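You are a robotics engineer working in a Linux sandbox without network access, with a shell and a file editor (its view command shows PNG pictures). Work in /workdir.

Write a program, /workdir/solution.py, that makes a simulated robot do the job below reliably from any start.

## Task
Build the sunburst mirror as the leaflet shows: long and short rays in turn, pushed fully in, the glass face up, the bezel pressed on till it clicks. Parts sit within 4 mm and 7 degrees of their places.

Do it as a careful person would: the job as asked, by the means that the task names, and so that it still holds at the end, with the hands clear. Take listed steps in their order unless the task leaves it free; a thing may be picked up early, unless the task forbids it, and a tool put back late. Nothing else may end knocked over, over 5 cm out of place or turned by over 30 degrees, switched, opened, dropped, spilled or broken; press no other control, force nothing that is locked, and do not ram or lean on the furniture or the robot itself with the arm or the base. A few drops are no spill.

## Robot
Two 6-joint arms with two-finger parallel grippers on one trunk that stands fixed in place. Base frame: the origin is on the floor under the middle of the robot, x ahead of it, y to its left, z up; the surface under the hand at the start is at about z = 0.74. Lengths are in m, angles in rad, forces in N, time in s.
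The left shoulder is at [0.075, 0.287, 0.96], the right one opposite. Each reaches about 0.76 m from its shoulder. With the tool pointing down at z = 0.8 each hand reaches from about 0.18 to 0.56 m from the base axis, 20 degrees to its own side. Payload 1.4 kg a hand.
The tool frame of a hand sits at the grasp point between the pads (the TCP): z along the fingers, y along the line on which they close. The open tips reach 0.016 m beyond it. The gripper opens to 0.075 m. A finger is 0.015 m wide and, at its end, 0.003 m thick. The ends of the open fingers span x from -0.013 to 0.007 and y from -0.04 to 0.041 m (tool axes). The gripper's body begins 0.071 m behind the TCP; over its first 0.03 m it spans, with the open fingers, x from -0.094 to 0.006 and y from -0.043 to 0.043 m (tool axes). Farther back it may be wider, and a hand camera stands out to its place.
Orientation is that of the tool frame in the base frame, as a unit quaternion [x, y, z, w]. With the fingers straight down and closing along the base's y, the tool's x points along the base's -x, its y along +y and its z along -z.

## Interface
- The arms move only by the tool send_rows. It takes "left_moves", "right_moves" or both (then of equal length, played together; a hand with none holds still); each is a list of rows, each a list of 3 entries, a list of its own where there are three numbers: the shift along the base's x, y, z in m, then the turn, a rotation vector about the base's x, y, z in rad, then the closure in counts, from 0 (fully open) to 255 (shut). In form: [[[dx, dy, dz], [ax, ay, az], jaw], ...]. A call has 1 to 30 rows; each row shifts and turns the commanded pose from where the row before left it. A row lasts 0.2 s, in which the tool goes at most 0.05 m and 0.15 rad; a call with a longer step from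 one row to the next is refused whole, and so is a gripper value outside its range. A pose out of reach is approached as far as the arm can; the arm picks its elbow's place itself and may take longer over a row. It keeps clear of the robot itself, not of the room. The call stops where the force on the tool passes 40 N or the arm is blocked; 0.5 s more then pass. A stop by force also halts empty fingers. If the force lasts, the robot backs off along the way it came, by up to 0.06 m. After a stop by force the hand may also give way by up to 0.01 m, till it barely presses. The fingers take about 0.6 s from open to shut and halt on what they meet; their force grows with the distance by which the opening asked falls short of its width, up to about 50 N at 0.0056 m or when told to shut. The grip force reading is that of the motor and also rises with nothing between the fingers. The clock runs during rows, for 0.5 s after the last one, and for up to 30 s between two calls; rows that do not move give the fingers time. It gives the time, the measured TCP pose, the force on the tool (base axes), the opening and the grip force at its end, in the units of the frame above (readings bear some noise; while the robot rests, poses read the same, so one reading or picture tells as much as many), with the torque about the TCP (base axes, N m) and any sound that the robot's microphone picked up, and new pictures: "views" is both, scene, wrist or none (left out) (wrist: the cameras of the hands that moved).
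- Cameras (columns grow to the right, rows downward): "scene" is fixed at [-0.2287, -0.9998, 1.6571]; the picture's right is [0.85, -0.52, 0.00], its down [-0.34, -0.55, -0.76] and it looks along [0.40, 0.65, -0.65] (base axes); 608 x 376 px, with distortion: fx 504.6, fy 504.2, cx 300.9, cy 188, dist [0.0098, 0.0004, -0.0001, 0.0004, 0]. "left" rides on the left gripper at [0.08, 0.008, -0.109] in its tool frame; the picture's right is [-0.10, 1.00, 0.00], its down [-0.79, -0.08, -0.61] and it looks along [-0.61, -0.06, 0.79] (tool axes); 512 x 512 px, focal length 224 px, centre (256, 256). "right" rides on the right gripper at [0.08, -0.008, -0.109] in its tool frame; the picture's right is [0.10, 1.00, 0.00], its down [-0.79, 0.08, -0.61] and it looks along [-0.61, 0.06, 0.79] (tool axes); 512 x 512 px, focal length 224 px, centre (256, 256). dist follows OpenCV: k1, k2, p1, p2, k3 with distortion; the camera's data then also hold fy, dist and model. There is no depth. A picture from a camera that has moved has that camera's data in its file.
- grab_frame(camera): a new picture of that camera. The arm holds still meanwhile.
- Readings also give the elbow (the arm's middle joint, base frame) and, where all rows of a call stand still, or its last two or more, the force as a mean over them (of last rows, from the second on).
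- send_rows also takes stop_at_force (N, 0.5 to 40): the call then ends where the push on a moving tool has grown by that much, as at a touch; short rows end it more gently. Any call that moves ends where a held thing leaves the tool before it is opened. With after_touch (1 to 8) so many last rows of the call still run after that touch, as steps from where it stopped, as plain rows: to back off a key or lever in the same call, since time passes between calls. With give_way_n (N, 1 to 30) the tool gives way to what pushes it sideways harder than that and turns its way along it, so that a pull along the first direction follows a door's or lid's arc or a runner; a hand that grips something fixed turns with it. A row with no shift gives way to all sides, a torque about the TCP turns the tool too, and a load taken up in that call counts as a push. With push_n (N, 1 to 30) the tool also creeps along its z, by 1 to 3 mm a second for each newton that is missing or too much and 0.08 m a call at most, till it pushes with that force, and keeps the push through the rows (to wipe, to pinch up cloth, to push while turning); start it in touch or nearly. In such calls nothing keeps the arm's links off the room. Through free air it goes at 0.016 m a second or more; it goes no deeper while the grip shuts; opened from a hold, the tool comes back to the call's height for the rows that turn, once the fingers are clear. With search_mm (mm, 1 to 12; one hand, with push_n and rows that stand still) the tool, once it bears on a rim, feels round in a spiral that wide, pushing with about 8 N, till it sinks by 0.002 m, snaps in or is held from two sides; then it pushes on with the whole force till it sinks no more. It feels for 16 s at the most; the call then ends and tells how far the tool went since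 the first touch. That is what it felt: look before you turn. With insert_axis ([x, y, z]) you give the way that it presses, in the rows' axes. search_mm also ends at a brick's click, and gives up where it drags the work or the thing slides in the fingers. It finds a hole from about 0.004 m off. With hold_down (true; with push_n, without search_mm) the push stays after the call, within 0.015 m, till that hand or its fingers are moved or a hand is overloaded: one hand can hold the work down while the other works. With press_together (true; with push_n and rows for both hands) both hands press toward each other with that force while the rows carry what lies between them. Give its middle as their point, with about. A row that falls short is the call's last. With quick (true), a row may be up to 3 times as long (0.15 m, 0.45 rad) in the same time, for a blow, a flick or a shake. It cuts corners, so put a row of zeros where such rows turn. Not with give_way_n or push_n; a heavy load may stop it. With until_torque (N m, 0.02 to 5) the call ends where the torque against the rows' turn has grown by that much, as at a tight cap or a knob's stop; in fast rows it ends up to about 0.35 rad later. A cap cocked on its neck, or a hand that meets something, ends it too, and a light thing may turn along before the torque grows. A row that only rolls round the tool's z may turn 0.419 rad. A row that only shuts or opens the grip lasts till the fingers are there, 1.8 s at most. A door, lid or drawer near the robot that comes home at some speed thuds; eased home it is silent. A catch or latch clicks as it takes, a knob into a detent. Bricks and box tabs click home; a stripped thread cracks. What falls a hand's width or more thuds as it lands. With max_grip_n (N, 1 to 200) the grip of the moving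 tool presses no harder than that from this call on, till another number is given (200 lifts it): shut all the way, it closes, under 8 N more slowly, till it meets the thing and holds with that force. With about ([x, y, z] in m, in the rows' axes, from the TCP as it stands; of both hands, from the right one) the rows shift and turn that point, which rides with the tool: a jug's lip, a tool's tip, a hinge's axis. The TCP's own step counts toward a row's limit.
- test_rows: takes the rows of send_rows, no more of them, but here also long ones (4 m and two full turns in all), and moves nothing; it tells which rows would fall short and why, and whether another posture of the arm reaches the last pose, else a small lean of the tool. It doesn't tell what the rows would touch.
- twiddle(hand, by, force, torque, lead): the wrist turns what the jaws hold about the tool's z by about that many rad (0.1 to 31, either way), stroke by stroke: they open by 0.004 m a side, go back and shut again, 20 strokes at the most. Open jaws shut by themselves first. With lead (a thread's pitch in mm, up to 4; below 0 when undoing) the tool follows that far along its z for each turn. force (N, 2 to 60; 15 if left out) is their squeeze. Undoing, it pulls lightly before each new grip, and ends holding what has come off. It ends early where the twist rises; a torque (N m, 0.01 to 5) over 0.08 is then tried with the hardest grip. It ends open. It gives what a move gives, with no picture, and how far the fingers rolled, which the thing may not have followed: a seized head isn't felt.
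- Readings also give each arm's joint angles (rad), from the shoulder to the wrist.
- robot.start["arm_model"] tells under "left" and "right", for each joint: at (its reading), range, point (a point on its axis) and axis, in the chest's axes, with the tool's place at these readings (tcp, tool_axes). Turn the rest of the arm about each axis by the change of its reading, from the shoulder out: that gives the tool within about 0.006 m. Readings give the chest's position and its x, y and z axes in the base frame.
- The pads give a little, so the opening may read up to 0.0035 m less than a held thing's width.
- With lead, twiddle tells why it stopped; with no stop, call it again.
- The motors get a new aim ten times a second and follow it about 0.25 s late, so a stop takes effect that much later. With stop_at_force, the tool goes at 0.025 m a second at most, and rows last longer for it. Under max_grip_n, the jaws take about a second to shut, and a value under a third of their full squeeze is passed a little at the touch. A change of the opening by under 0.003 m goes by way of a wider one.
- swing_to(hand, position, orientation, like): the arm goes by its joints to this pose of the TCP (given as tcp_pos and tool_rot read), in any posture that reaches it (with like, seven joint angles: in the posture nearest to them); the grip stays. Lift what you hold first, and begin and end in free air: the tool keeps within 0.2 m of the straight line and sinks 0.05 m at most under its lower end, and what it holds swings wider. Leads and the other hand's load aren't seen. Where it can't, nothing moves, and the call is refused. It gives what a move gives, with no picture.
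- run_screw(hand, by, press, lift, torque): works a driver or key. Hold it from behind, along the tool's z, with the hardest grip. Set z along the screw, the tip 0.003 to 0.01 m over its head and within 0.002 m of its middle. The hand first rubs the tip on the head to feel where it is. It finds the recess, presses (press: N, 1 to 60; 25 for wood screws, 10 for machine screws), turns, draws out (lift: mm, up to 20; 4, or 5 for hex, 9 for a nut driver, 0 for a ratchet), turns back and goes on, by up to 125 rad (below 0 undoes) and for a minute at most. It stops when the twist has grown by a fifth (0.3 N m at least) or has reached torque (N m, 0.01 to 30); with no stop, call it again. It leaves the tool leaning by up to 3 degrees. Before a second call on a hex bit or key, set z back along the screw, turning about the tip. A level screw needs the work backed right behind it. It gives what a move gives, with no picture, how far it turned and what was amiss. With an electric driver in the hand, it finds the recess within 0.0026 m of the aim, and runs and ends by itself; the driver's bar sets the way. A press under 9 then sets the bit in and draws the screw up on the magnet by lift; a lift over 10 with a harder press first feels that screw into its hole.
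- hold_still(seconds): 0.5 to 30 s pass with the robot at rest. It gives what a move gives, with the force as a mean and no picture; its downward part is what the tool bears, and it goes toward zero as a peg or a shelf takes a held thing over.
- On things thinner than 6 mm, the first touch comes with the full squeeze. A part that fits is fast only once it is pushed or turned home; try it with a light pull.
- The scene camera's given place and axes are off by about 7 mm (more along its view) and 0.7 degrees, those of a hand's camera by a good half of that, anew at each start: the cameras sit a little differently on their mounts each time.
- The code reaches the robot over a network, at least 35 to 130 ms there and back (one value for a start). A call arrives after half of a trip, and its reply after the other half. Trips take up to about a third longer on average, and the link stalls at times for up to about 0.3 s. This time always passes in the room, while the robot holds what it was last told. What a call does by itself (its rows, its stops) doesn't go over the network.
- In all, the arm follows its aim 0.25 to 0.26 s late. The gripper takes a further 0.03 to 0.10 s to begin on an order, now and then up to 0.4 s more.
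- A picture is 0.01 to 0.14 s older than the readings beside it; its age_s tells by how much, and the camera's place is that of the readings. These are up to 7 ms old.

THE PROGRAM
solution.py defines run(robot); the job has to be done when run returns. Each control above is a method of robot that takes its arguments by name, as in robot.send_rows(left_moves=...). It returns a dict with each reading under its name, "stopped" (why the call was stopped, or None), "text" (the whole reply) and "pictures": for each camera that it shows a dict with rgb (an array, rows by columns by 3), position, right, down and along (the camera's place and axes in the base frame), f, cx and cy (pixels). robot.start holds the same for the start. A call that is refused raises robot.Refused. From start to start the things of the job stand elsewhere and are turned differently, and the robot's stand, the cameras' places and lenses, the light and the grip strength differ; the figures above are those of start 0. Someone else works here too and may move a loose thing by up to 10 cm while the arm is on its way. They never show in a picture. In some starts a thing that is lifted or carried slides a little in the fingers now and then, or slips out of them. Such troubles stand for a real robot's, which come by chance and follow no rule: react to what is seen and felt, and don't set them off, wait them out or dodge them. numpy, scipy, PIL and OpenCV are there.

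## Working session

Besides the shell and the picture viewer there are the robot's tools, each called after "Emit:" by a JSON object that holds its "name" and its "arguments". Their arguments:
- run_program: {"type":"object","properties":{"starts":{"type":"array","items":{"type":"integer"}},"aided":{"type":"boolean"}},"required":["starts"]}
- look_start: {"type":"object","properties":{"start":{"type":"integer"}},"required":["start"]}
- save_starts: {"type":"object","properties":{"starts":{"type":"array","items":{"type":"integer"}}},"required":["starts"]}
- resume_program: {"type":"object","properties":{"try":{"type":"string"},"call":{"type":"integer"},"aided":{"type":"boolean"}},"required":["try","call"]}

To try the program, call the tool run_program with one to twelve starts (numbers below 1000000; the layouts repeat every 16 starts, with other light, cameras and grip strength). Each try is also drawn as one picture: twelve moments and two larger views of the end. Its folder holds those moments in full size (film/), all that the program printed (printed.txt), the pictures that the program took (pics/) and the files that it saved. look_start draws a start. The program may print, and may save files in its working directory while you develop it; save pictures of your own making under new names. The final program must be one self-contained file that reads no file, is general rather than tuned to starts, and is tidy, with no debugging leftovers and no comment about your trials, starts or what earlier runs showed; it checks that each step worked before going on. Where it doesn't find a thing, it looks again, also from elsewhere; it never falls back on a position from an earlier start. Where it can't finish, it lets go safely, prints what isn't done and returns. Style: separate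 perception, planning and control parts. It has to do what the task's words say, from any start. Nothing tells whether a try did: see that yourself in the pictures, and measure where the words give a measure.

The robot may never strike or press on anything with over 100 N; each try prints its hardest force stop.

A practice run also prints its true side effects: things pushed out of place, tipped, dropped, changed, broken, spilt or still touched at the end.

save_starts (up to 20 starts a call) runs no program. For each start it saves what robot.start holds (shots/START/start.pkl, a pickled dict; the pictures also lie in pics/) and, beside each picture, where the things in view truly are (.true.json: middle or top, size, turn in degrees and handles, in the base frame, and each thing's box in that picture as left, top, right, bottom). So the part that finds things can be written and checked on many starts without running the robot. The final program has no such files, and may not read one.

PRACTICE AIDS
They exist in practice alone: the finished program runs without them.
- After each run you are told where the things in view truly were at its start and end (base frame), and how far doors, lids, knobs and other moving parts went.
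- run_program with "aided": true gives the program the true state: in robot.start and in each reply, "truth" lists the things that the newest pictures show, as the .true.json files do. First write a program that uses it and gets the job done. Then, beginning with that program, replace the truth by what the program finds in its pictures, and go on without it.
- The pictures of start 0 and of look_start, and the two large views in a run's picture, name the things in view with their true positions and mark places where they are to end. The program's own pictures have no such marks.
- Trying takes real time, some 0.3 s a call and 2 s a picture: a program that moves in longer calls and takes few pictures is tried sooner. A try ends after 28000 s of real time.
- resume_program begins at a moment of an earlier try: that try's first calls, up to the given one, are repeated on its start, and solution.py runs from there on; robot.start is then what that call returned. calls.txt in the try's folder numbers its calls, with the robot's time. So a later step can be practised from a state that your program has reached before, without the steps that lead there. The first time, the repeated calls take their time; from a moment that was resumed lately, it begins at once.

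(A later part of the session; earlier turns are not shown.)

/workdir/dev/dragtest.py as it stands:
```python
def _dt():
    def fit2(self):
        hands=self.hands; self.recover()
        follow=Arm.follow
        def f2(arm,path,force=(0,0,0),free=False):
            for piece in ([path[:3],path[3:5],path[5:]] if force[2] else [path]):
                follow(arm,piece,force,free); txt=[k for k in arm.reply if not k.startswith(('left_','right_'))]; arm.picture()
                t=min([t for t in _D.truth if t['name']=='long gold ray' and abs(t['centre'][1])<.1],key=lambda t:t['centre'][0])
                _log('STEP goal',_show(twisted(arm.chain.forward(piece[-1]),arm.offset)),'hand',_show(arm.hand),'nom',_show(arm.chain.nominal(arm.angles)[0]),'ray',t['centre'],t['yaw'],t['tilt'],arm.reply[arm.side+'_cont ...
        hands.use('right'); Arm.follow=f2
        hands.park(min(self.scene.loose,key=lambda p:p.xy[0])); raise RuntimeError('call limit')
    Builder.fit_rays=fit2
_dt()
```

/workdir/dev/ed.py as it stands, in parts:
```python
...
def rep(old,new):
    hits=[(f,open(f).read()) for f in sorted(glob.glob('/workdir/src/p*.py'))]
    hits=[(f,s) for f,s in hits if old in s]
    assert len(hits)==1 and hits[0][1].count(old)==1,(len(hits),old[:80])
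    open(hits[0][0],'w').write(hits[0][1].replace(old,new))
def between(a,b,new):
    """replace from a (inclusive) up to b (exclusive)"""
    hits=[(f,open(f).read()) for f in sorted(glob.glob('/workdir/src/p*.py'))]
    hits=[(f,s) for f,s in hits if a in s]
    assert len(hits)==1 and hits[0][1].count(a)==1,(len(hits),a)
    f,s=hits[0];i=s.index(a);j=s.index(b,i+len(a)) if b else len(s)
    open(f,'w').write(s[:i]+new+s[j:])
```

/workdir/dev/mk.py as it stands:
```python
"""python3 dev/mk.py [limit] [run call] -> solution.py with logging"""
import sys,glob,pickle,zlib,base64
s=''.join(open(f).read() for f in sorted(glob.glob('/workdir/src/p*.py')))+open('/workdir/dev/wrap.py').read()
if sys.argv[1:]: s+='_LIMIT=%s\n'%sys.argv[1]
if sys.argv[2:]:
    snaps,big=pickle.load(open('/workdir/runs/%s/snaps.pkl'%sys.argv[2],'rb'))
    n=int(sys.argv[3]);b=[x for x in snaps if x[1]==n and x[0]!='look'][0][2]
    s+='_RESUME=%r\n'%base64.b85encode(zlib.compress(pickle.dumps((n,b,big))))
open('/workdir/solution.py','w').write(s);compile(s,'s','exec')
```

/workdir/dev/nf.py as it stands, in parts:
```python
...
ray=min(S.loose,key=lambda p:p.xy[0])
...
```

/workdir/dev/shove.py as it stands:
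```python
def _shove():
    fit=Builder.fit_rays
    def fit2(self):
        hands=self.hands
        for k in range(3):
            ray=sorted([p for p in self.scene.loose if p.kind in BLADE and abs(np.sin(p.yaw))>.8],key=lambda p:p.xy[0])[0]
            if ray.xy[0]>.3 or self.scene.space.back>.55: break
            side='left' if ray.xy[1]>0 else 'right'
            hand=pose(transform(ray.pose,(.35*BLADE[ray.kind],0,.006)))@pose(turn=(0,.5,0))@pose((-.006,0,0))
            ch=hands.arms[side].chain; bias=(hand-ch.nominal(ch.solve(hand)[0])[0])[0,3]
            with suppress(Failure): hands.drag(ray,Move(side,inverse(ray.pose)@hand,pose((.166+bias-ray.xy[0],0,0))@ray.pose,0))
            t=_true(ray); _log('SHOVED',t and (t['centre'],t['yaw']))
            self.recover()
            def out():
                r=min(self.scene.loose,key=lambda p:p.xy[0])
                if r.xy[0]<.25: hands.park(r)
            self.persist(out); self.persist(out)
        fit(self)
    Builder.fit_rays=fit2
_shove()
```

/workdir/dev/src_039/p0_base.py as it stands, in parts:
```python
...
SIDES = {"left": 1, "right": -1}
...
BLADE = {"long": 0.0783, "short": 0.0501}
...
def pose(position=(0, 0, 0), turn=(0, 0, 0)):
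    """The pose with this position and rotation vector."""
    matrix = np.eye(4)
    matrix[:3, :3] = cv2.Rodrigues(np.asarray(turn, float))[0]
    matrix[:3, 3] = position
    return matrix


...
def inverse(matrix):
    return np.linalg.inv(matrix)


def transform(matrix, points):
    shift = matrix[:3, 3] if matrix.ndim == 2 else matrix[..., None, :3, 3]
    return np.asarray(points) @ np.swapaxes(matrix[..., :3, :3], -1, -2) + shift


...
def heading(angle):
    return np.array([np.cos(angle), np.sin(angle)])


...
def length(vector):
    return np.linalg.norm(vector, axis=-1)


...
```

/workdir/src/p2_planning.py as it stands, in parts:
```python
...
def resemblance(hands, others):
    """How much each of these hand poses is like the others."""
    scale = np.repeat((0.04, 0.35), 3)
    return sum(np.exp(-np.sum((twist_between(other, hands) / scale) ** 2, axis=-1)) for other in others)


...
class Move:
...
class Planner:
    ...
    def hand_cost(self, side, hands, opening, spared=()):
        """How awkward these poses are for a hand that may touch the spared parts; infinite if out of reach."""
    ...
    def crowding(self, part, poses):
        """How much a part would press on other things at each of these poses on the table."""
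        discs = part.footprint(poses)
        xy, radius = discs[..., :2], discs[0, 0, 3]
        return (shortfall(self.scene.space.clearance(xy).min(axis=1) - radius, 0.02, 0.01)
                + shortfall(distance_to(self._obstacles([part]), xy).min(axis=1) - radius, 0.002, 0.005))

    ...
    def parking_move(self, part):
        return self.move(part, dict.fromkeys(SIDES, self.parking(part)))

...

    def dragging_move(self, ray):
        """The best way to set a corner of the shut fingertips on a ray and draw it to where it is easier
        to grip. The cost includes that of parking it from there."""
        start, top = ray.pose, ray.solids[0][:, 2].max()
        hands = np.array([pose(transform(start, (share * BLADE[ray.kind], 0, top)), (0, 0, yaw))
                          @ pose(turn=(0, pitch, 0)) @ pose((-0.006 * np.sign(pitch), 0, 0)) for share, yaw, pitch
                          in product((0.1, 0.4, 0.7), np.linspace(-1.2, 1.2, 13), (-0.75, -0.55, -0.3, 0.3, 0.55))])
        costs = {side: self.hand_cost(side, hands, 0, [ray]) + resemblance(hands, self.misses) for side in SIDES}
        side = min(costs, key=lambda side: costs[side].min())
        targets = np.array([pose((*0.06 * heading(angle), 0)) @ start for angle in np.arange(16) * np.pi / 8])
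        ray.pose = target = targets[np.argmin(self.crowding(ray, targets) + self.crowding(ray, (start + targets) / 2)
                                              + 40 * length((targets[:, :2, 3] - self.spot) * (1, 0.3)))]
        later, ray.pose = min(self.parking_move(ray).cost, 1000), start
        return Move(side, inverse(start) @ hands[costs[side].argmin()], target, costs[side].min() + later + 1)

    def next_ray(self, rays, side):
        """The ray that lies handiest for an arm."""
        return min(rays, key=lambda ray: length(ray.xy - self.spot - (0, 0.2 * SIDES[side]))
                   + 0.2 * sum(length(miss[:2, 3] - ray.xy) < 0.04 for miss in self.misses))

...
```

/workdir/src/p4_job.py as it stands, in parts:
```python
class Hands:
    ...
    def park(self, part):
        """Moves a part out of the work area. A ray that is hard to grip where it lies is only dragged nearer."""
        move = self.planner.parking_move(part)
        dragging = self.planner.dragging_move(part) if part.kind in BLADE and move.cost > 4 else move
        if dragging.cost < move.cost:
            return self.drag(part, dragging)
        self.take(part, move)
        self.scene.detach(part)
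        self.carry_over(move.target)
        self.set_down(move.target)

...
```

```bash
cd /workdir; sed -n 381,750p src/p1_perception.py; grep STEP runs/044*/printed.txt | cut -c1-260
```

```text
    found = find_parts(view)
    view.fit(found, SLIDING, levelling(0.01, 0.03))
    return found


def find_mount(pictures, mount, tint):
    """The camera's true pose in the hand, from the outline of the open fingers."""
    even = [picture["rgb"] * (150 / np.percentile(picture["rgb"][:230], 75)) for picture in pictures]
    view = View(dict(pictures[0], rgb=np.max(even, axis=0)), np.eye(4), mount, tint, FULL_OPENING)
    view.open[:] = 0
    view.open[200:335] = 1
    fingers = Part("fingers", np.eye(4), finger_solids(FULL_OPENING))
    view.fit([fingers], FIXED, np.repeat([0.008, 0.008], 3), reaches=(24, 16, 10, 6, 3, 2, 2))
    if fingers.support < 0.5:
        raise Failure("a camera does not show its fingers")
    return view.camera


HUB_ANGLES = np.arange(720) * np.pi / 360


def _round_the_hub(view, hub, radii, heights):
    """The pixels of circles about the hub's axis."""
    circles = [np.c_[radius * heading(HUB_ANGLES).T, np.full(len(HUB_ANGLES), z)] for radius, z in np.broadcast(radii, heights)]
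    return view.project(transform(hub.pose, circles))


def _peak(scores):
    """The angle and height of the highest of these scores, one for each step of HUB_ANGLES."""
    best = np.argmax(scores)
    before, at, after = scores.take([best - 1, best, best + 1], mode="wrap")
    return (best + 0.5 * (before - after) / min(before - 2 * at + after, -1e-9)) * HUB_ANGLES[1], at


def socket_turn(view, hub):
    """How far the dark sockets in the hub's side are turned from its pose, and how plain they are."""
    eye = transform(inverse(hub.pose), view.camera[:3, 3])
    facing = (eye[:2] @ heading(HUB_ANGLES) - HUB_RADIUS) / length(eye)
    pixels = _round_the_hub(view, hub, HUB_RADIUS, SOCKET_Z + np.array([-0.002, 0, 0.002]))
    shade = np.log(sample(view.light, pixels).mean(axis=0) + 0.03)
    wood = sample(view.open, pixels).min(axis=0) * (facing > 0.2) * (shade < -0.6)
    rise = ndimage.gaussian_filter1d(shade, 1.5, order=1, mode="wrap") * ndimage.minimum_filter1d(wood, 9, mode="wrap")
    half = round(SOCKET_WIDTH / 2 / HUB_RADIUS / HUB_ANGLES[1])
    both_walls = np.sqrt(np.maximum(np.roll(rise, -half), 0) * np.maximum(-np.roll(rise, half), 0))
    turn, plainness = _peak((both_walls * facing).reshape(SOCKETS, -1).sum(axis=0))
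    return wrap(turn, SOCKET_STEP), plainness


class Grain:
    """The stripes of the wood on the hub's top. They tell its turn where no socket shows."""

    RADII = np.r_[0.012:0.025:0.002, 0.039:0.0615:0.001]

    def __init__(self):
        self.stripes = np.zeros((len(self.RADII), len(HUB_ANGLES)))
        self.seen = np.zeros_like(self.stripes)

    @staticmethod
    def _tones(view, pixels):
        return np.log(np.maximum(sample(view.rgb, pixels) @ (1, 0, -0.5), 0.02))

    def _read(self, view, hub):
        pixels = _round_the_hub(view, hub, self.RADII, HUB_TOP)
        tones = self._tones(view, pixels)
        woods = sample(view.masks["hub"] * view.open, pixels)
        stripes, seen = [], []
        for radius, tone, wood in zip(self.RADII, tones, woods):
            width = 0.002 / radius / HUB_ANGLES[1]
            seen.append(ndimage.gaussian_filter1d(wood, 1.5 * width, mode="wrap") > 0.97)
            stripes.append(np.clip(width * ndimage.gaussian_filter1d(tone, width, order=1, mode="wrap"), -0.15, 0.15))
        return np.array(stripes) * seen, np.array(seen, float)

    @staticmethod
    def axis(view, hub):
        """The direction of the stripes, from the hub's x."""
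        grid = np.stack(np.mgrid[-0.06:0.06:0.001, -0.06:0.06:0.001], axis=-1)
        pixels = view.project(transform(hub.pose, np.dstack([grid, np.full(grid.shape[:2], HUB_TOP)])))
        wood = ndimage.binary_erosion((sample(view.masks["hub"] * view.open, pixels) > 0.9) & (length(grid) < 0.06), iterations=3)
        along, across = (ndimage.gaussian_filter(Grain._tones(view, pixels), 1.5, order) for order in ((1, 0), (0, 1)))
        slopes = (along + 1j * across)[wood & (np.abs(length(grid) - 0.032) > 0.008)]
        return np.angle(-np.sum(slopes ** 2 / (np.abs(slopes) + 1e-9))) / 2

    def learn(self, view, hub):
        stripes, seen = self._read(view, hub)
        self.stripes += stripes
        self.seen += seen

    def turn(self, view, hub):
        """How far the grain is turned from the hub's pose, and how well it matches there.
        The stripes look much alike, so a large turn has to match all the better."""
        def matched(now, known):
            return np.fft.irfft(np.sum(np.fft.rfft(now) * np.fft.rfft(known).conj(), axis=0))

        stripes, seen = self._read(view, hub)
        known = self.stripes / np.maximum(self.seen, 1)
        strength = (matched(stripes ** 2, self.seen > 0) + 0.3) * (matched(seen, known ** 2) + 0.3)
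        turn, likeness = _peak(matched(stripes, known) / np.sqrt(strength) - np.clip(np.abs(wrap(HUB_ANGLES)) - 0.1, 0, 0.25))
        return wrap(turn), likeness


def calibrate(shots):
    """Finds the errors of the arms with which all pictures agree on where the parts lie.
    Each shot is (chain, joint angles, levelled view, parts found in it)."""
    chains = list({id(chain): chain for chain, *_ in shots}.values())
    shots = [shot for shot in shots if shot[3]]
    parts = [part for *_, found in shots for part in found]
    in_camera = [transform(inverse(view.camera), [part.centre for part in found]) for *_, view, found in shots]
    alike = np.triu([[a.kind == b.kind and abs(wrap(a.yaw - b.yaw, np.pi)) < 0.35 for a in parts] for b in parts], 1)
    doubt = 0.001 + 0.02 * length(np.concatenate(in_camera)) ** 2
    scatter = np.array([0.003, 0.002, 0.002, 0.004, 0.004, 0.002])
    split = len(chains) * len(Chain.ERROR_SPREAD)

    def places(values):
        for chain, errors in zip(chains, values[:split].reshape(len(chains), -1)):
            chain.errors = errors * Chain.ERROR_SPREAD
        spots, stretches = [], []
        for (chain, angles, view, found), points, slack in zip(shots, in_camera, values[split:].reshape(-1, 6)):
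            camera = chain.forward(angles + slack * scatter) @ view.mount
            lines = points @ camera[:3, :3].T
            stretch = ([part.centre[2] for part in found] - camera[2, 3]) / np.minimum(lines[:, 2], -0.02)
            spots.append(camera[:2, 3] + lines[:, :2] * stretch[:, None])
            stretches.append(stretch - 1)
        return np.concatenate(spots), np.concatenate(stretches)

    def misfit(values):
        spots, stretches = places(values)
        gaps = (spots[first] - spots[second]) / np.hypot(doubt[first], doubt[second])[:, None]
        return np.r_[np.arcsinh(gaps.ravel()), np.arcsinh(stretches / 0.015), values]

    values, spots = np.zeros(split + 6 * len(shots)), np.array([part.xy for part in parts])
    for gate in (0.05, 0.025, 0.015):
        first, second = np.nonzero(alike & (length(spots[:, None] - spots) < gate))
        values = least_squares(misfit, values, max_nfev=15).x
        spots = places(values)[0]
    for part, spot in zip(parts, spots):
        part.pose = pose((*(spot - part.xy), 0)) @ part.pose
    for (chain, angles, view, _), slack in zip(shots, values[split:].reshape(-1, 6)):
        view.camera = chain.forward(angles + slack * scatter) @ view.mount


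class FreeSpace:
    """A map of where the table was seen to be free: at its surface, and up to OVERHEAD above it."""

    CELL, OVERHEAD = 0.005, 0.055
    LEAFLET_LEAN, LEAFLET_DEPTH = 0.4, 0.12

    def __init__(self):
        self.cells = np.stack(np.mgrid[0:0.9:self.CELL, -0.85:0.85:self.CELL], axis=-1)
        self.free = np.zeros((2,) + self.cells.shape[:2], bool)
        self.front = self.back = self.distances = None

    def add(self, view, parts):
        bare = view.bare(parts)
        near = length(self.cells - view.camera[:2, 3]) < 1.8 * (view.camera[2, 3] - TABLE_Z)
        for free, height in zip(self.free, (0, self.OVERHEAD)):
            points = np.dstack([self.cells, np.full(near.shape, TABLE_Z + height)])
            free |= near & (sample(bare, view.project(points)) > 0.5)
        self.front = self.cells[np.argmax(self.free[0].sum(axis=1) > 20), 0, 0]
        farthest = (self.free[0] * self.cells[..., 0]).max(axis=0)
        self.back = np.percentile(farthest[np.abs(self.cells[0, :, 1]) < 0.5], 35)
        off_table = self.cells[..., 0] < self.front + 0.06
        surface, overhead = (ndimage.binary_closing(free | off_table, iterations=2) | off_table for free in self.free)
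        self.distances = [self.CELL * (ndimage.distance_transform_edt(free) - ndimage.distance_transform_edt(~free))
                          for free in (surface, surface & overhead)]

    def clearance(self, xy, overhead=False):
        """The distance from each place to the nearest thing that is no part of the job."""
        index = np.moveaxis((xy - self.cells[0, 0]) / self.CELL, -1, 0)
        return ndimage.map_coordinates(self.distances[overhead], index, order=1, mode="nearest")

    def before_wall(self, points):
        """How far each point stays before the wall and the leaflets that lean on it."""
        return self.back + np.minimum(self.LEAFLET_LEAN * (points[..., 2] - TABLE_Z), self.LEAFLET_DEPTH) - points[..., 0]


def socket_in_hub(number):
    return pose(turn=(0, 0, number * SOCKET_STEP)) @ pose((HUB_RADIUS, 0, SOCKET_Z))


def ray_kind(socket):
    return "short" if socket % 2 else "long"


class Scene:
    """What is known of the parts: the hub, what is fitted to it, and what still lies loose.
    A fitted part is filed under its place: the number of a socket, "mirror" or "bezel"."""

    COUNTS = {"hub": 1, "long": 6, "short": 6, "mirror": 1, "bezel": 1}
    DROOP = 0.03  # rad by which a ray hangs in its socket

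    def __init__(self):
        self.hub, self.grain, self.space = None, Grain(), FreeSpace()
        self.loose, self.fitted, self.hub_lost = [], {}, False

    def assembly(self):
        return [self.hub, *self.fitted.values()] if self.hub else []

    def parts(self):
        return self.loose + self.assembly()

    def lack_of(self, kind):
        return max(self.COUNTS[kind] - sum(part.kind == kind for part in self.parts()), 0)

    def missing(self):
        return self.hub_lost + sum(map(self.lack_of, self.COUNTS))

    def socket(self, number):
        return self.hub.pose @ socket_in_hub(number)

    def gap(self, ray, number):
        """How far a ray's shoulder stands off a socket."""
        return (inverse(self.socket(number)) @ ray.pose)[0, 3]

    def rays(self):
        """The numbers of the sockets that are filled."""
        return [number for number in range(SOCKETS) if number in self.fitted]

    def _seated(self, number, gap):
        """A ray as it hangs in a socket, where only its blade shows."""
        kind = ray_kind(number)
        return Part(kind, self.socket(number) @ pose((gap, 0, 0), (0, self.DROOP, 0)), SOLIDS[kind][:1])

    def attach(self, part, place):
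        self.loose = [other for other in self.loose if other is not part]
        if part.kind in BLADE:
            self.fitted[place] = self._seated(place, max(self.gap(part, place), 0))
        else:
            self.fitted[place] = Part(part.kind, level_pose(self.hub.xy, HUB_TOP, part.yaw))

    def detach(self, part):
        if part not in self.loose:
            self.fitted = {place: other for place, other in self.fitted.items() if other is not part}
            self.loose.append(part)

    def place_hub(self, new):
        change = new @ inverse(self.hub.pose)
        for part in self.fitted.values():
            part.pose = change @ part.pose
        self.hub.pose = new

    def note(self, found, close):
        """Enters a part that was seen. Only a close look overrules what is known."""
        known = list(filter(found.coincides, self.loose if found.propped else self.parts()))
        if known:
            part = min(known, key=lambda part: length(part.xy - found.xy))
            if close and part in self.loose:
                part.pose = found.pose @ pose(turn=(0, 0, (part.yaw - found.yaw) * (part.kind not in BLADE)))
                part.solids = found.solids
            return part
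        if found.kind == "hub":
            self.hub = self.hub or found
        elif self._may_be_loose(found):
            self.loose.append(found)
        return found

    def _may_be_loose(self, found):
        """Whether a part that is seen can be other than one that is fitted. One too many has to be seen clearly."""
        if not self.lack_of(found.kind) and (found.support < 0.7 or all(part.kind != found.kind for part in self.loose)):
            return False
        discs = found.footprint()
        return found.propped or not self.fitted or np.min(length(discs[:, :2] - self.hub.xy) - discs[:, 3]) > HUB_RADIUS - 0.011

    def doubt(self, part):
        """Counts a part as missing until it is seen again."""
        self.hub_lost |= part in self.assembly()[:1]
        self.loose = [other for other in self.loose if other is not part]

    def _hub_guesses(self, view):
        """Where the hub may be: where its rays say, near its last place, or anywhere in the picture."""
        if len(self.rays()) > 3:
            moved = view.without([self.hub])
            moved.fit([copy(self.fitted[number]) for number in self.rays()], FIXED, SLIDING / 10, (24, 12, 6, 3))
            yield Part("hub", view.camera @ inverse(moved.camera) @ self.hub.pose)
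        for guess in [self.hub] + [guess for rim in _blobs(view, "hub") for guess in _disc_guesses(view, "hub", rim)]:
            hub = Part.lying("hub", guess.xy, self.hub.yaw)
            view.fit([hub], SLIDING, reaches=(24, 12, 6))
            yield hub

    def _follow_hub(self, view, camera_spread):
        """Brings the hub's pose up to date. Returns whether the picture shows it."""
        for hub in self._hub_guesses(view):
            if length(hub.centre - view.camera[:3, 3]) > 0.42:
                continue
            change = hub.pose @ inverse(self.hub.pose)
            clear = view.without(Part(part.kind, change @ part.pose, part.solids) for part in self.fitted.values())
            clear.fit([hub], SLIDING, camera_spread)
            if hub.support > 0.4 and _well_rounded(clear, hub):
                turn, likeness = self.grain.turn(clear, hub)
                stayed = length(hub.xy - self.hub.xy) < 0.015
                if likeness > 0.5 or (hub.support > 0.5 if stayed else hub.support > 0.8 and hub.shown > 0.5):
                    trust = 3 * np.clip((likeness - 0.45) / 0.3, 0, 1.3) ** 2
                    self.place_hub(hub.pose @ pose(turn=(0, 0, turn * (trust > 0))))
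                    clear.open = view.open
                    turns = self._turns_of_rays(clear.without([hub]))
                    self.place_hub(self.hub.pose @ pose(turn=(0, 0, sum(turns) / (len(turns) + trust + 0.1))))
                    return True
        return False

    def _turns_of_rays(self, view):
        """How far the hub is turned from its pose, by each fitted ray that shows large and clear."""
        turns = []
        for number in self.rays():
            socket = self.socket(number)
            ray = self._seated(number, self.gap(self.fitted[number], number))
            view.fit([ray], np.array([0.001, 0.005, 0.0003, 0, 0.005, 0.03]), reaches=(12, 6, 3, 2))
            turn = transform(inverse(socket) @ ray.pose, (-TENON / 2, 0, 0))[1] / (HUB_RADIUS - TENON / 2)
            if len(view.edges(ray, 3)[0]) > 60 and ray.support > 0.6 and abs(turn) < 0.12:
                turns.append(turn)
        return turns

    def _follow_loose(self, view, found, held):
        """Finds again the known parts that are near but touch or hide behind something."""
        followed = []
        for part in self.loose:
            if part is held or part.propped or length(part.centre - view.camera[:3, 3]) > 0.26 or any(map(part.coincides, found)):
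                continue
            guess = copy(part)
            clear = view.without(other for other in self.parts() if other is not part and length(other.xy - part.xy) < 0.12)
            clear.fit([guess], SLIDING, reaches=(12, 6, 3, 2))
            if guess.shown > 0.5 and guess.sits(0.75) and length(guess.xy - part.xy) < 0.012:
                followed.append(guess)
        return followed

    def observe(self, view, camera_spread, held=None):
        """Levels the view, brings the parts that it shows up to date and returns them."""
        clear = view.without([held] if held else [])
        seen = self.assembly() if self.hub and self._follow_hub(clear, camera_spread) else []
        clear = clear.without(self.fitted.values())
        found = find_parts(clear, 0.55, [kind for kind in SOLIDS if kind != "hub" or not self.hub])
        hubs = [Part("hub", self.hub.pose)] if seen else []
        clear.fit(found + hubs, SLIDING, camera_spread)
        view.camera = clear.camera
        for hub in hubs:
            self.place_hub(hub.pose)
            self.hub_lost = False
        found = [part for part in found if part.sits(0.7)]
        found += self._follow_loose(clear, found, held)
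        seen += [self.note(part, length(part.centre - view.camera[:3, 3]) < 0.3) for part in found]
        self.loose = [part for part in self.loose if part in seen or not clear.lacks(part)]
        return seen + ([] if held else self._observe_tangled(view))

    def _observe_tangled(self, view):
        """Looks among the other parts for those that are missing or known to be propped up."""
        seen = []
        for kind in ("long", "short", "mirror", "bezel"):
            propped = [part for part in self.loose if part.kind == kind and part.propped]
            if propped or self.lack_of(kind):
                alike = [part for part in self.parts() if view.masks[part.kind] is view.masks[kind] and part not in propped]
                seen += [self.note(part, close=True) for part in find_tangled(view.without(alike), kind, self.space)]
        return seen

    def measure_rays(self, view):
        """The gaps of the fitted rays that are in plain view, by socket. Sockets seen to be empty are freed."""
        gaps, view = {}, view.without(part for part in self.assembly() if part.kind not in BLADE)
        for number in self.rays():
            guesses = [self._seated(number, gap) for gap in (0, 0.008, 0.016)]
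            for guess in guesses:
                view.fit([guess], np.array([0.01, 0.0003, 0, 0, 0, 0.03]))
            ray = max(guesses, key=lambda guess: guess.support)
            if ray.shown > 0.6 and ray.support > 0.6 and sample(view.open, view.project(ray.point[None]))[0] > 0.9:
                self.fitted[number].pose, gaps[number] = ray.pose, self.gap(ray, number)
            elif view.lacks(self._seated(number, 0.025)):
                del self.fitted[number]
        return gaps
```

```bash
cd /workdir; ls runs | tail -8; ls runs/044*; cat dev/l; grep -h STEP runs/044*/*.txt | cut -c1-300
```

```text
041_start121
041_start124
042_start113
042_start118
042_start121
043_start121
043_start89
044_start121
calls.txt
film
film.png
log.txt
pics
printed.txt
snaps.pkl
solution.py
#!/bin/bash
r=$1; shift
for s in "$@"; do IFS=: read a b c <<<"$s"; echo "== $a"; awk -v b=$b -v c=$c '$1>=b && $1<=c' /workdir/runs/${r}_start$a/log.txt | grep -v "search \|check_lane\| reach \|present_socket\| = [0-9]*$\|recover$" | sed 's/  */ /g; s/^ //' | cut -d' ' -f1,3- | cut -c1-${W:-130}; done
  76   166     STEP goal [199 -15 802][23  0 31] hand [193 -13 801][23  0 31] nom [204 -22 807][23 -2 33] ray [0.178, -0.003, 0.746] -73.0 0 [-3.1, -4.6, 1.4]
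  79   169     STEP goal [186 -22 775][23  0 32] hand [183 -24 775][23  0 32] nom [194 -33 783][23 -2 34] ray [0.178, -0.003, 0.746] -73.0 0 [-0.3, 0.9, 2.3]
  81   172     STEP goal [174 -27 755][23  0 32] hand [172 -29 761][22  0 33] nom [183 -38 769][22 -2 35] ray [0.173, -0.005, 0.746] -74.0 0 [2.8, 1.2, 5.3]
  83   175    STEP goal [180 -29 759][22  0 33] hand [181 -28 758][22  0 33] nom [192 -37 767][22 -2 35] ray [0.178, -0.005, 0.751] -76.0 33 [-3.2, -2.3, 4.0]
  85   177    STEP goal [195 -29 759][22  0 33] hand [199 -29 750][22  0 32] nom [210 -38 759][22 -2 34] ray [0.175, -0.004, 0.746] -77.0 0 [-4.0, -3.1, 2.8]
  87   180    STEP goal [232 -29 759][22  0 33] hand [236 -26 749][22  0 31] nom [246 -34 758][22 -1 33] ray [0.175, -0.004, 0.746] -77.0 0 [-5.1, -2.9, 3.6]
  89   183    STEP goal [256 -19 788][21  2 27] hand [257 -18 788][21  2 27] nom [266 -28 795][21  0 29] ray [0.175, -0.004, 0.746] -77.0 0 [0.5, -0.1, -1.6]
  93   190  STEP goal [270 -360 910][0 0 0] hand [269 -362 913][0 0 0] nom [265 -359 912][-1  0  4] ray [0.175, -0.004, 0.746] -77.0 0 [-0.4, 0.3, -2.2]
```

```bash
cd /workdir/dev; cat ed.py; cat nf.py; python3 - <<'E'
from ed import *
between('    def dragging_move(self, ray):','    def next_ray(self, rays, side):','''    def dragging_move(self, ray):
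        """The best way to draw a ray to where it is easier to grip, with a corner of the shut fingertips on the
        trailing side of its top, so that it does not tip. The cost includes that of parking it from there."""
        start, top = ray.pose, ray.solids[0][:, 2].max()
        ways = np.array([(*heading(angle), 0) for angle in np.arange(16) * np.pi / 8])
        targets = np.array([pose(0.05 * way) @ start for way in ways])
        best = np.argmin(self.crowding(ray, targets) + self.crowding(ray, (start + targets) / 2)
                         + 40 * length((targets[:, :2, 3] - self.spot) * (1, 0.3)))
        touches = inverse(start) @ [pose(transform(start, (share * BLADE[ray.kind], 0, top)) - 0.0045 * ways[best], (0, 0, yaw))
                                    @ pose(turn=(0, pitch, 0)) @ pose((-0.006 * np.sign(pitch), 0, 0)) for share, yaw, pitch
                                    in product((0.12, 0.3, 0.5), np.linspace(-1.2, 1.2, 13), (-0.75, -0.55, -0.3, 0.3, 0.55, 0.7))]
        costs = {side: resemblance(start @ touches, self.misses) + self.hand_cost(side, start @ touches, 0, [ray])
                 + self.hand_cost(side, targets[best] @ touches, 0, [ray]) for side in SIDES}
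        side = min(costs, key=lambda side: costs[side].min())
        ray.pose = targets[best]
        later, ray.pose = min(self.parking_move(ray).cost, 1000), start
        return Move(side, touches[costs[side].argmin()], targets[best], costs[side].min() + later + 1)

''')
rep('move.cost > 4 else move','move.cost > 6.5 else move')
E
python3 nf.py | tail -40
```

```text
import glob
def rep(old,new):
    hits=[(f,open(f).read()) for f in sorted(glob.glob('/workdir/src/p*.py'))]
    hits=[(f,s) for f,s in hits if old in s]
    assert len(hits)==1 and hits[0][1].count(old)==1,(len(hits),old[:80])
    open(hits[0][0],'w').write(hits[0][1].replace(old,new))
def between(a,b,new):
    """replace from a (inclusive) up to b (exclusive)"""
    hits=[(f,open(f).read()) for f in sorted(glob.glob('/workdir/src/p*.py'))]
    hits=[(f,s) for f,s in hits if a in s]
    assert len(hits)==1 and hits[0][1].count(a)==1,(len(hits),a)
    f,s=hits[0];i=s.index(a);j=s.index(b,i+len(a)) if b else len(s)
    open(f,'w').write(s[:i]+new+s[j:])
from rl import *
B,T,seen,p=redo('041_start121',60);P=B.planner;S=B.scene
ray=min(S.loose,key=lambda p:p.xy[0])
S.loose=[q for q in S.loose if q is ray or q.xy[0]>.22]
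for y,yaw in ((.02,-79),(-.088,-76),(-.2,-97),(.27,87),(.39,-107),(0,13)):
    out=[]
    for x in (.14,.15,.16,.17,.18,.19,.2):
        ray.pose=Part.lying('long',np.array([x,y]),np.radians(yaw)).pose;d=P.dragging_move(ray);out.append('%.0f/%.0f%s'%(P.parking_move(ray).cost,d.cost,_mm((d.target-ray.pose)[:2,3],0)))
    print(y,yaw,*out)
0.02 -79 inf/inf[50 0] inf/inf[50 0] inf/9[50 0] 10/6[50 0] 6/4[50 0] 5/7[50 0] 4/22[50 0]
-0.088 -76 inf/inf[46 19] inf/inf[46 19] inf/9[46 19] 10/7[35 35] 7/4[35 35] 5/4[35 35] 4/3[46 19]
-0.2 -97 inf/inf[50 0] inf/inf[50 0] inf/11[50 0] inf/6[46 -19] 6/3[46 -19] 4/3[46 -19] 4/2[35 -35]
0.27 87 inf/inf[50 0] inf/inf[50 0] inf/10[50 0] inf/8[46 -19] 8/4[46 -19] 5/3[46 -19] 4/2[50 0]
0.39 -107 inf/33[46 -19] inf/17[46 -19] 21/10[46 -19] 15/6[46 -19] 8/4[46 -19] 8/3[46 -19] 5/2[46 -19]
0 13 inf/inf[50 0] 5/8[50 0] 4/5[50 0] 4/3[35 -35] 3/3[35 -35] 2/3[19 -46] 2/3[19 -46]
```

```bash
cd /workdir; sed -i "s/hands.park(min(self.scene.loose,key=lambda p:p.xy\[0\]))/r=min(self.scene.loose,key=lambda p:p.xy[0]); hands.drag(r,self.planner.dragging_move(r))/" dev/dragtest.py; python3 dev/mk.py 100 043_start121 71; cat dev/dragtest.py >> solution.py
```

```text
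(no output)
```

Emit:
{"name": "resume_program", "arguments": {"try": "043_start121", "call": 71, "aided": true}}

```text
start 121: the program ran to its end; ended at 187 s after 22 calls; force stops 0; side effects: none; picture: runs/045_start121/film.png
truly, at the start (base frame, m): mirror hub middle [0.397, -0.019, 0.752], turned 14.0 degrees; long gold ray middle [0.276, 0.002, 0.746], turned 98.0 degrees; short teal ray middle [0.376, -0.425, 0.746], turned -76.0 degrees; long gold ray middle [0.193, -0.026, 0.746], turned -76.0 degrees; short teal ray middle [0.24, -0.15, 0.746], turned 143.0 degrees; long gold ray middle [0.199, 0.335, 0.746], turned 27.0 degrees; short teal ray middle [0.28, -0.28, 0.746], turned -79.0 degrees; long gold ray middle [0.432, 0.451, 0.746], turned 33.0 degrees; short teal ray middle [0.397, -0.191, 0.746], turned -27.0 degrees; long gold ray middle [0.26, 0.145, 0.746], turned -5.0 degrees; short teal ray middle [0.546, -0.328, 0.746], turned 144.0 degrees; long gold ray middle [0.422, 0.204, 0.746], turned 124.0 degrees; short teal ray middle [0.333, -0.244, 0.746], turned -82.0 degrees; round mirror middle [0.333, 0.261, 0.747], turned -172.0 degrees; gold bezel middle [0.281, -0.436, 0.752], turned -118.0 degrees; leaflet middle [0.559, -0.005, 0.887], turned -92.0 degrees
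truly, at the end (base frame, m): mirror hub middle [0.397, -0.019, 0.752], turned 14.0 degrees; long gold ray middle [0.276, 0.002, 0.746], turned 98.0 degrees; long gold ray middle [0.216, -0.001, 0.746], turned -72.0 degrees; short teal ray middle [0.24, -0.15, 0.746], turned 143.0 degrees; short teal ray middle [0.28, -0.28, 0.746], turned -79.0 degrees; long gold ray middle [0.432, 0.451, 0.746], turned 33.0 degrees; short teal ray middle [0.397, -0.191, 0.746], turned -27.0 degrees; long gold ray middle [0.26, 0.145, 0.746], turned -5.0 degrees; short teal ray middle [0.546, -0.328, 0.746], turned 144.0 degrees; long gold ray middle [0.422, 0.204, 0.746], turned 124.0 degrees; short teal ray middle [0.333, -0.244, 0.746], turned -82.0 degrees; round mirror middle [0.333, 0.261, 0.747], turned -172.0 degrees; stopper pack middle [0.235, 0.51, 0.75], turned -95.0 degrees; leaflet middle [0.559, -0.005, 0.887], turned -92.0 degrees; leaflet middle [0.579, 0.48, 0.887], turned -90.0 degrees; brown mailer right inner wall middle [0.28, 0.631, 0.741], turned to -0.0 degrees (shut 90.0, open 0.0)
truly, parts that move: brown mailer right inner wall turns from 90 (shut) to 0 (open) degrees: -0 at the start, -0 to -0 on the way, -0 at the end
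limit
real [23. 15.] calls 93 failures 0
```

```bash
cd /workdir; grep -h STEP runs/045*/log.txt | cut -c1-300
```

```text
  76   165    STEP goal [189 -18 802][-23   0  32] hand [186 -17 801][-23   0  31] nom [193 -27 802][-23  -3  32] ray [0.178, -0.003, 0.746] -73.0 0 [-2.2, -2.6, 0.5]
  79   169    STEP goal [179 -11 775][-23   0  32] hand [177 -13 773][-23   0  32] nom [184 -22 775][-23  -3  32] ray [0.178, -0.003, 0.746] -73.0 0 [1.2, -0.8, 1.3]
  81   171    STEP goal [179 -11 776][-23   0  31] hand [179 -11 775][-23   0  31] nom [186 -20 776][-23  -3  32] ray [0.178, -0.003, 0.746] -73.0 0 [0.4, -0.4, -1.7]
  83   174    STEP goal [167 -6 755][-23   0  32] hand [169 -5 760][-24   0  33] nom [177 -14 761][-24  -3  33] ray [0.173, 0.001, 0.746] -74.0 0 [0.6, -0.6, 3.4]
  85   177   STEP goal [176 -5 758][-24   0  33] hand [172 -4 759][-24   0  33] nom [180 -13 760][-24  -3  34] ray [0.175, 0.001, 0.746] -74.0 0 [-4.3, -2.0, 4.2]
  87   179   STEP goal [190 -5 758][-24   0  33] hand [185 -5 759][-24   0  33] nom [193 -14 761][-24  -3  34] ray [0.188, -0.001, 0.746] -73.0 0 [-4.8, -1.4, 4.0]
  89   182   STEP goal [219 -5 758][-24   0  33] hand [215 -5 759][-24   0  33] nom [222 -13 762][-24  -3  34] ray [0.216, -0.001, 0.746] -72.0 0 [-4.3, -1.4, 4.9]
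  91   185   STEP goal [233 -13 789][-24   0  33] hand [234 -13 790][-24   0  33] nom [241 -21 792][-24  -3  34] ray [0.216, -0.001, 0.746] -72.0 0 [-0.9, 0.9, -1.4]
```

```bash
cd /workdir; sed -i 's/\.166+bias/.163+bias/' dev/shove.py; python3 dev/mk.py 170; cat dev/shove.py >> solution.py
```

```text
(no output)
```

Emit:
{"name": "run_program", "arguments": {"starts": [89,105,121,73], "aided": true}}

```text
start 89: the program ran to its end; ended at 256 s after 120 calls; force stops 0; side effects: none; picture: runs/046_start89/film.png
truly, at the start (base frame, m): mirror hub middle [0.397, -0.019, 0.752], turned 14.0 degrees; long gold ray middle [0.276, 0.002, 0.746], turned 98.0 degrees; short teal ray middle [0.376, -0.425, 0.746], turned -76.0 degrees; long gold ray middle [0.193, -0.026, 0.746], turned -76.0 degrees; short teal ray middle [0.24, -0.15, 0.746], turned 143.0 degrees; long gold ray middle [0.199, 0.335, 0.746], turned 27.0 degrees; short teal ray middle [0.28, -0.28, 0.746], turned -79.0 degrees; long gold ray middle [0.432, 0.451, 0.746], turned 33.0 degrees; short teal ray middle [0.397, -0.191, 0.746], turned -27.0 degrees; long gold ray middle [0.26, 0.145, 0.746], turned -5.0 degrees; short teal ray middle [0.546, -0.328, 0.746], turned 144.0 degrees; long gold ray middle [0.422, 0.204, 0.746], turned 124.0 degrees; short teal ray middle [0.333, -0.244, 0.746], turned -82.0 degrees; round mirror middle [0.333, 0.261, 0.747], turned -172.0 degrees; gold bezel middle [0.281, -0.436, 0.752], turned -118.0 degrees; leaflet middle [0.559, -0.005, 0.887], turned -92.0 degrees
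truly, at the end (base frame, m): mirror hub middle [0.398, -0.019, 0.752], turned 14.0 degrees; long gold ray middle [0.321, 0.005, 0.746], turned 100.0 degrees; short teal ray middle [0.376, -0.425, 0.746], turned -76.0 degrees; short teal ray middle [0.24, -0.15, 0.746], turned 143.0 degrees; long gold ray middle [0.309, 0.335, 0.746], turned 28.0 degrees; short teal ray middle [0.28, -0.28, 0.746], turned -79.0 degrees; long gold ray middle [0.432, 0.451, 0.746], turned 33.0 degrees; short teal ray middle [0.397, -0.191, 0.746], turned -27.0 degrees; long gold ray middle [0.26, 0.145, 0.746], turned -5.0 degrees; short teal ray middle [0.546, -0.328, 0.746], turned 144.0 degrees; long gold ray middle [0.422, 0.204, 0.746], turned 124.0 degrees; short teal ray middle [0.333, -0.244, 0.746], turned -82.0 degrees; round mirror middle [0.333, 0.261, 0.747], turned -172.0 degrees; gold bezel middle [0.281, -0.436, 0.752], turned -118.0 degrees; stopper pack middle [0.235, 0.51, 0.75], turned -95.0 degrees; oak table top middle [0.3, -0.65, 0.796], turned -90.0 degrees
Stopped: no arm can grip the long ray.
Not done: fitting 12 of the rays; checking that the rays are fully in; laying the mirror in; pressing the bezel on.
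real [195.  58.] calls 120 failures 9

start 105: the program ran to its end; ended at 356 s after 171 calls; force stops 0; side effects: none; picture: runs/046_start105/film.png
truly, at the start (base frame, m): mirror hub middle [0.397, -0.019, 0.752], turned 14.0 degrees; long gold ray middle [0.276, 0.002, 0.746], turned 98.0 degrees; short teal ray middle [0.376, -0.425, 0.746], turned -76.0 degrees; long gold ray middle [0.193, -0.026, 0.746], turned -76.0 degrees; short teal ray middle [0.24, -0.15, 0.746], turned 143.0 degrees; long gold ray middle [0.199, 0.335, 0.746], turned 27.0 degrees; short teal ray middle [0.28, -0.28, 0.746], turned -79.0 degrees; long gold ray middle [0.432, 0.451, 0.746], turned 33.0 degrees; short teal ray middle [0.397, -0.191, 0.746], turned -27.0 degrees; long gold ray middle [0.26, 0.145, 0.746], turned -5.0 degrees; short teal ray middle [0.546, -0.328, 0.746], turned 144.0 degrees; long gold ray middle [0.422, 0.204, 0.746], turned 124.0 degrees; short teal ray middle [0.333, -0.244, 0.746], turned -82.0 degrees; round mirror middle [0.333, 0.261, 0.747], turned -172.0 degrees; gold bezel middle [0.281, -0.436, 0.752], turned -118.0 degrees; leaflet middle [0.559, -0.005, 0.887], turned -92.0 degrees
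truly, at the end (base frame, m): mirror hub middle [0.404, -0.018, 0.752], turned 13.0 degrees; long gold ray middle [0.327, 0.008, 0.746], turned 100.0 degrees; long gold ray middle [0.362, -0.342, 0.746], turned 10.0 degrees; short teal ray middle [0.383, -0.263, 0.746], turned 99.0 degrees; long gold ray middle [0.293, 0.333, 0.746], turned 27.0 degrees; short teal ray middle [0.167, -0.28, 0.746], turned -81.0 degrees; long gold ray middle [0.432, 0.451, 0.746], turned 33.0 degrees; short teal ray middle [0.397, -0.191, 0.746], turned -27.0 degrees; long gold ray middle [0.26, 0.145, 0.746], turned -5.0 degrees; long gold ray middle [0.422, 0.204, 0.746], turned 124.0 degrees; short teal ray middle [0.333, -0.244, 0.746], turned -82.0 degrees; round mirror middle [0.333, 0.261, 0.747], turned -172.0 degrees; gold bezel middle [0.281, -0.436, 0.752], turned -118.0 degrees; stopper pack middle [0.235, 0.51, 0.75], turned -95.0 degrees; leaflet middle [0.579, 0.48, 0.887], turned -90.0 degrees; brown mailer right inner wall middle [0.28, 0.631, 0.741], turned to -0.0 degrees (shut 90.0, open 0.0)
truly, parts that move: brown mailer right inner wall turns from 90 (shut) to 0 (open) degrees: -0 at the start, -0 to -0 on the way, -0 at the end; brown mailer right wall top turns from 90 (shut) to 0 (open) degrees: -0 at the start, -0 to -0 on the way, -0 at the end
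limit
real [281.  83.] calls 171 failures 14

start 121: the program ran to its end; ended at 159 s after 74 calls; force stops 0; side effects: none; picture: runs/046_start121/film.png
truly, at the start (base frame, m): mirror hub middle [0.397, -0.019, 0.752], turned 14.0 degrees; long gold ray middle [0.276, 0.002, 0.746], turned 98.0 degrees; short teal ray middle [0.376, -0.425, 0.746], turned -76.0 degrees; long gold ray middle [0.193, -0.026, 0.746], turned -76.0 degrees; short teal ray middle [0.24, -0.15, 0.746], turned 143.0 degrees; long gold ray middle [0.199, 0.335, 0.746], turned 27.0 degrees; short teal ray middle [0.28, -0.28, 0.746], turned -79.0 degrees; long gold ray middle [0.432, 0.451, 0.746], turned 33.0 degrees; short teal ray middle [0.397, -0.191, 0.746], turned -27.0 degrees; long gold ray middle [0.26, 0.145, 0.746], turned -5.0 degrees; short teal ray middle [0.546, -0.328, 0.746], turned 144.0 degrees; long gold ray middle [0.422, 0.204, 0.746], turned 124.0 degrees; short teal ray middle [0.333, -0.244, 0.746], turned -82.0 degrees; round mirror middle [0.333, 0.261, 0.747], turned -172.0 degrees; gold bezel middle [0.281, -0.436, 0.752], turned -118.0 degrees; leaflet middle [0.559, -0.005, 0.887], turned -92.0 degrees
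truly, at the end (base frame, m): mirror hub middle [0.399, -0.019, 0.752], turned 14.0 degrees; long gold ray middle [0.319, 0.008, 0.746], turned 102.0 degrees; short teal ray middle [0.376, -0.425, 0.746], turned -76.0 degrees; short teal ray middle [0.24, -0.15, 0.746], turned 143.0 degrees; long gold ray middle [0.199, 0.335, 0.746], turned 27.0 degrees; short teal ray middle [0.28, -0.28, 0.746], turned -79.0 degrees; long gold ray middle [0.432, 0.451, 0.746], turned 33.0 degrees; short teal ray middle [0.397, -0.191, 0.746], turned -27.0 degrees; long gold ray middle [0.26, 0.145, 0.746], turned -5.0 degrees; short teal ray middle [0.546, -0.328, 0.746], turned 144.0 degrees; long gold ray middle [0.422, 0.204, 0.746], turned 124.0 degrees; short teal ray middle [0.333, -0.244, 0.746], turned -82.0 degrees; round mirror middle [0.333, 0.261, 0.747], turned -172.0 degrees; gold bezel middle [0.281, -0.436, 0.752], turned -118.0 degrees; stopper pack middle [0.235, 0.51, 0.75], turned -95.0 degrees; oak table top middle [0.3, -0.65, 0.796], turned -90.0 degrees
Stopped: no arm can grip the long ray.
Not done: fitting 12 of the rays; checking that the rays are fully in; laying the mirror in; pressing the bezel on.
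real [103.  45.] calls 74 failures 8

start 73: the program ran to its end; ended at 161 s after 74 calls; force stops 0; side effects: none; picture: runs/046_start73/film.png
truly, at the start (base frame, m): mirror hub middle [0.397, -0.019, 0.752], turned 14.0 degrees; long gold ray middle [0.276, 0.002, 0.746], turned 98.0 degrees; short teal ray middle [0.376, -0.425, 0.746], turned -76.0 degrees; long gold ray middle [0.193, -0.026, 0.746], turned -76.0 degrees; short teal ray middle [0.24, -0.15, 0.746], turned 143.0 degrees; long gold ray middle [0.199, 0.335, 0.746], turned 27.0 degrees; short teal ray middle [0.28, -0.28, 0.746], turned -79.0 degrees; long gold ray middle [0.432, 0.451, 0.746], turned 33.0 degrees; short teal ray middle [0.397, -0.191, 0.746], turned -27.0 degrees; long gold ray middle [0.26, 0.145, 0.746], turned -5.0 degrees; short teal ray middle [0.546, -0.328, 0.746], turned 144.0 degrees; long gold ray middle [0.422, 0.204, 0.746], turned 124.0 degrees; short teal ray middle [0.333, -0.244, 0.746], turned -82.0 degrees; round mirror middle [0.333, 0.261, 0.747], turned -172.0 degrees; gold bezel middle [0.281, -0.436, 0.752], turned -118.0 degrees; leaflet middle [0.559, -0.005, 0.887], turned -92.0 degrees
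truly, at the end (base frame, m): mirror hub middle [0.398, -0.019, 0.752], turned 14.0 degrees; long gold ray middle [0.321, 0.004, 0.746], turned 100.0 degrees; short teal ray middle [0.376, -0.425, 0.746], turned -76.0 degrees; short teal ray middle [0.24, -0.15, 0.746], turned 143.0 degrees; long gold ray middle [0.199, 0.335, 0.746], turned 27.0 degrees; short teal ray middle [0.28, -0.28, 0.746], turned -79.0 degrees; long gold ray middle [0.432, 0.451, 0.746], turned 33.0 degrees; short teal ray middle [0.397, -0.191, 0.746], turned -27.0 degrees; long gold ray middle [0.26, 0.145, 0.746], turned -5.0 degrees; short teal ray middle [0.546, -0.328, 0.746], turned 144.0 degrees; short teal ray middle [0.333, -0.244, 0.746], turned -82.0 degrees; round mirror middle [0.333, 0.261, 0.747], turned -172.0 degrees; gold bezel middle [0.281, -0.436, 0.752], turned -118.0 degrees; stopper pack middle [0.235, 0.51, 0.75], turned -95.0 degrees; oak table top middle [0.3, -0.65, 0.796], turned -90.0 degrees; leaflet middle [0.579, 0.48, 0.887], turned -90.0 degrees
Stopped: no arm can grip the long ray.
Not done: fitting 12 of the rays; checking that the rays are fully in; laying the mirror in; pressing the bezel on.
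real [111.  41.] calls 74 failures 8
```

```bash
cd /workdir; for s in 89 105 121 73; do echo == $s; grep -h "SHOVED\| drag \|FAIL\| park \|Failure" runs/046_start$s/log.txt | sed 's/  */ /g' | cut -c1-170; done
```

```text
== 89
 30 75 drag long@[187 -22]/-75 right c0.0 [26 -5 9][75 0 29] ->[146 5]/-75
 41 98 FAILURE the long ray is not where it was w=75.1
 41 98 SHOVED ([0.162, -0.024, 0.746], -76.0)
 53 119 park long@[157 -24]/-76
 53 119 drag long@[157 -24]/-76 right c10.5 [37 -9 9][76 0 32] ->[200 4]/-76
 62 138 park long@[188 341]/27
 76 167 drag long@[194 -20]/-75 right c0.0 [26 -5 9][75 0 29] ->[146 8]/-75
 86 187 FAILURE the long ray is not where it was w=75.1
 86 187 SHOVED ([0.16, -0.022, 0.746], -77.0)
 98 209 park long@[154 -22]/-76
 98 209 drag long@[154 -22]/-76 right c11.6 [37 -9 10][76 0 40] ->[197 6]/-76
 107 229 FAILURE the long ray is not where it was w=74.8
 109 232 park long@[151 -18]/-81
 109 232 FAILURE no arm can grip the long ray w=74.8
 111 236 park long@[149 -19]/-81
 111 236 FAILURE no arm can grip the long ray w=74.8
 113 240 park long@[149 -19]/-81
 113 240 FAILURE no arm can grip the long ray w=74.8
 115 243 park long@[150 -19]/-81
 115 243 FAILURE no arm can grip the long ray w=74.8
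 117 247 park long@[150 -19]/-81
 117 247 FAILURE no arm can grip the long ray w=74.8
 119 251 park long@[150 -19]/-81
 119 251 FAILURE no arm can grip the long ray w=74.8
== 105
 30 76 drag long@[187 -22]/-75 right c0.0 [26 -5 9][75 0 29] ->[146 5]/-75
 40 99 FAILURE the long ray is not where it was w=74.8
 40 99 SHOVED ([0.16, -0.024, 0.746], -76.0)
 52 121 park long@[155 -24]/-75
 52 121 drag long@[155 -24]/-75 right c11.6 [37 -9 10][75 0 40] ->[197 4]/-75
 61 141 FAILURE the long ray is not where it was w=75.0
 63 144 park long@[150 -23]/-75
 63 144 FAILURE no arm can grip the long ray w=75.0
 65 148 park long@[149 -24]/-75
 65 148 FAILURE no arm can grip the long ray w=75.0
 67 152 park long@[149 -24]/-75
 67 152 FAILURE no arm can grip the long ray w=75.0
 69 155 park long@[149 -24]/-75
 69 155 FAILURE no arm can grip the long ray w=75.0
 71 159 park long@[189 341]/27
 83 185 park short@[233 -151]/144
 96 212 drag long@[147 -8]/106 right c0.0 [29 5 9][-106 0 29] ->[160 -36]/106
 109 232 FAILURE the long ray is not where it was w=75.0
 109 232 SHOVED ([0.157, -0.024, 0.746], -77.0)
 121 254 park long@[151 -24]/-76
 121 254 FAILURE no arm can grip the long ray w=75.0
 123 258 park long@[152 -24]/-76
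 123 258 drag long@[152 -24]/-76 right c13.4 [37 -9 10][76 0 40] ->[195 4]/-76
 132 278 FAILURE the long ray is not where it was w=74.5
 134 281 park long@[168 -18]/-81
 134 281 drag long@[168 -18]/-81 right c7.5 [40 -9 9][104 0 32] ->[214 10]/-81
 142 298 park long@[211 -21]/-79
 153 321 drag short@[275 -277]/-79 right c0.0 [17 -5 9][79 0 29] ->[157 -262]/-79
 162 340 FAILURE the short ray is not where it was w=75.0
 162 340 SHOVED ([0.167, -0.28, 0.746], -81.0)
 164 343 park short@[161 -281]/-79
 164 343 FAILURE no arm can grip the short ray w=75.0
 166 347 park short@[162 -281]/-79
 166 347 FAILURE no arm can grip the short ray w=75.0
 168 350 park short@[161 -281]/-79
 168 350 FAILURE no arm can grip the short ray w=75.0
 170 354 park short@[161 -281]/-79
 170 354 FAILURE no arm can grip the short ray w=75.0
== 121
 30 71 drag long@[187 -22]/-75 right c0.0 [26 -5 9][75 0 29] ->[146 6]/-75
 39 91 FAILURE the long ray is not where it was w=75.0
 39 91 SHOVED ([0.158, -0.023, 0.746], -76.0)
 51 112 park long@[153 -23]/-75
 51 112 drag long@[153 -23]/-75 right c11.6 [37 -9 10][75 0 40] ->[195 4]/-75
 61 133 FAILURE the long ray is not where it was w=75.0
 63 136 park long@[148 -23]/-75
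 63 136 FAILURE no arm can grip the long ray w=75.0
 65 140 park long@[148 -23]/-75
 65 140 FAILURE no arm can grip the long ray w=75.0
 67 143 park long@[148 -22]/-75
 67 143 FAILURE no arm can grip the long ray w=75.0
 69 147 park long@[148 -23]/-75
 69 147 FAILURE no arm can grip the long ray w=75.0
 71 150 park long@[148 -23]/-75
 71 150 FAILURE no arm can grip the long ray w=75.0
 73 154 park long@[148 -23]/-75
 73 154 FAILURE no arm can grip the long ray w=75.0
== 73
 30 73 drag long@[187 -22]/-75 right c0.0 [26 -5 9][75 0 29] ->[146 6]/-75
 39 93 FAILURE the long ray is not where it was w=74.9
 39 93 SHOVED ([0.158, -0.022, 0.746], -76.0)
 51 114 park long@[152 -22]/-75
 51 114 drag long@[152 -22]/-75 right c11.3 [37 -9 10][75 0 40] ->[195 6]/-75
 61 135 FAILURE the long ray is not where it was w=74.9
 63 138 park long@[145 -21]/-75
 63 138 FAILURE no arm can grip the long ray w=74.9
 65 141 park long@[145 -21]/-75
 65 141 FAILURE no arm can grip the long ray w=74.9
 67 145 park long@[146 -22]/-75
 67 145 FAILURE no arm can grip the long ray w=74.9
 69 148 park long@[145 -21]/-75
 69 148 FAILURE no arm can grip the long ray w=74.9
 71 152 park long@[145 -21]/-75
 71 152 FAILURE no arm can grip the long ray w=74.9
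 73 156 park long@[145 -21]/-75
 73 156 FAILURE no arm can grip the long ray w=74.9
```

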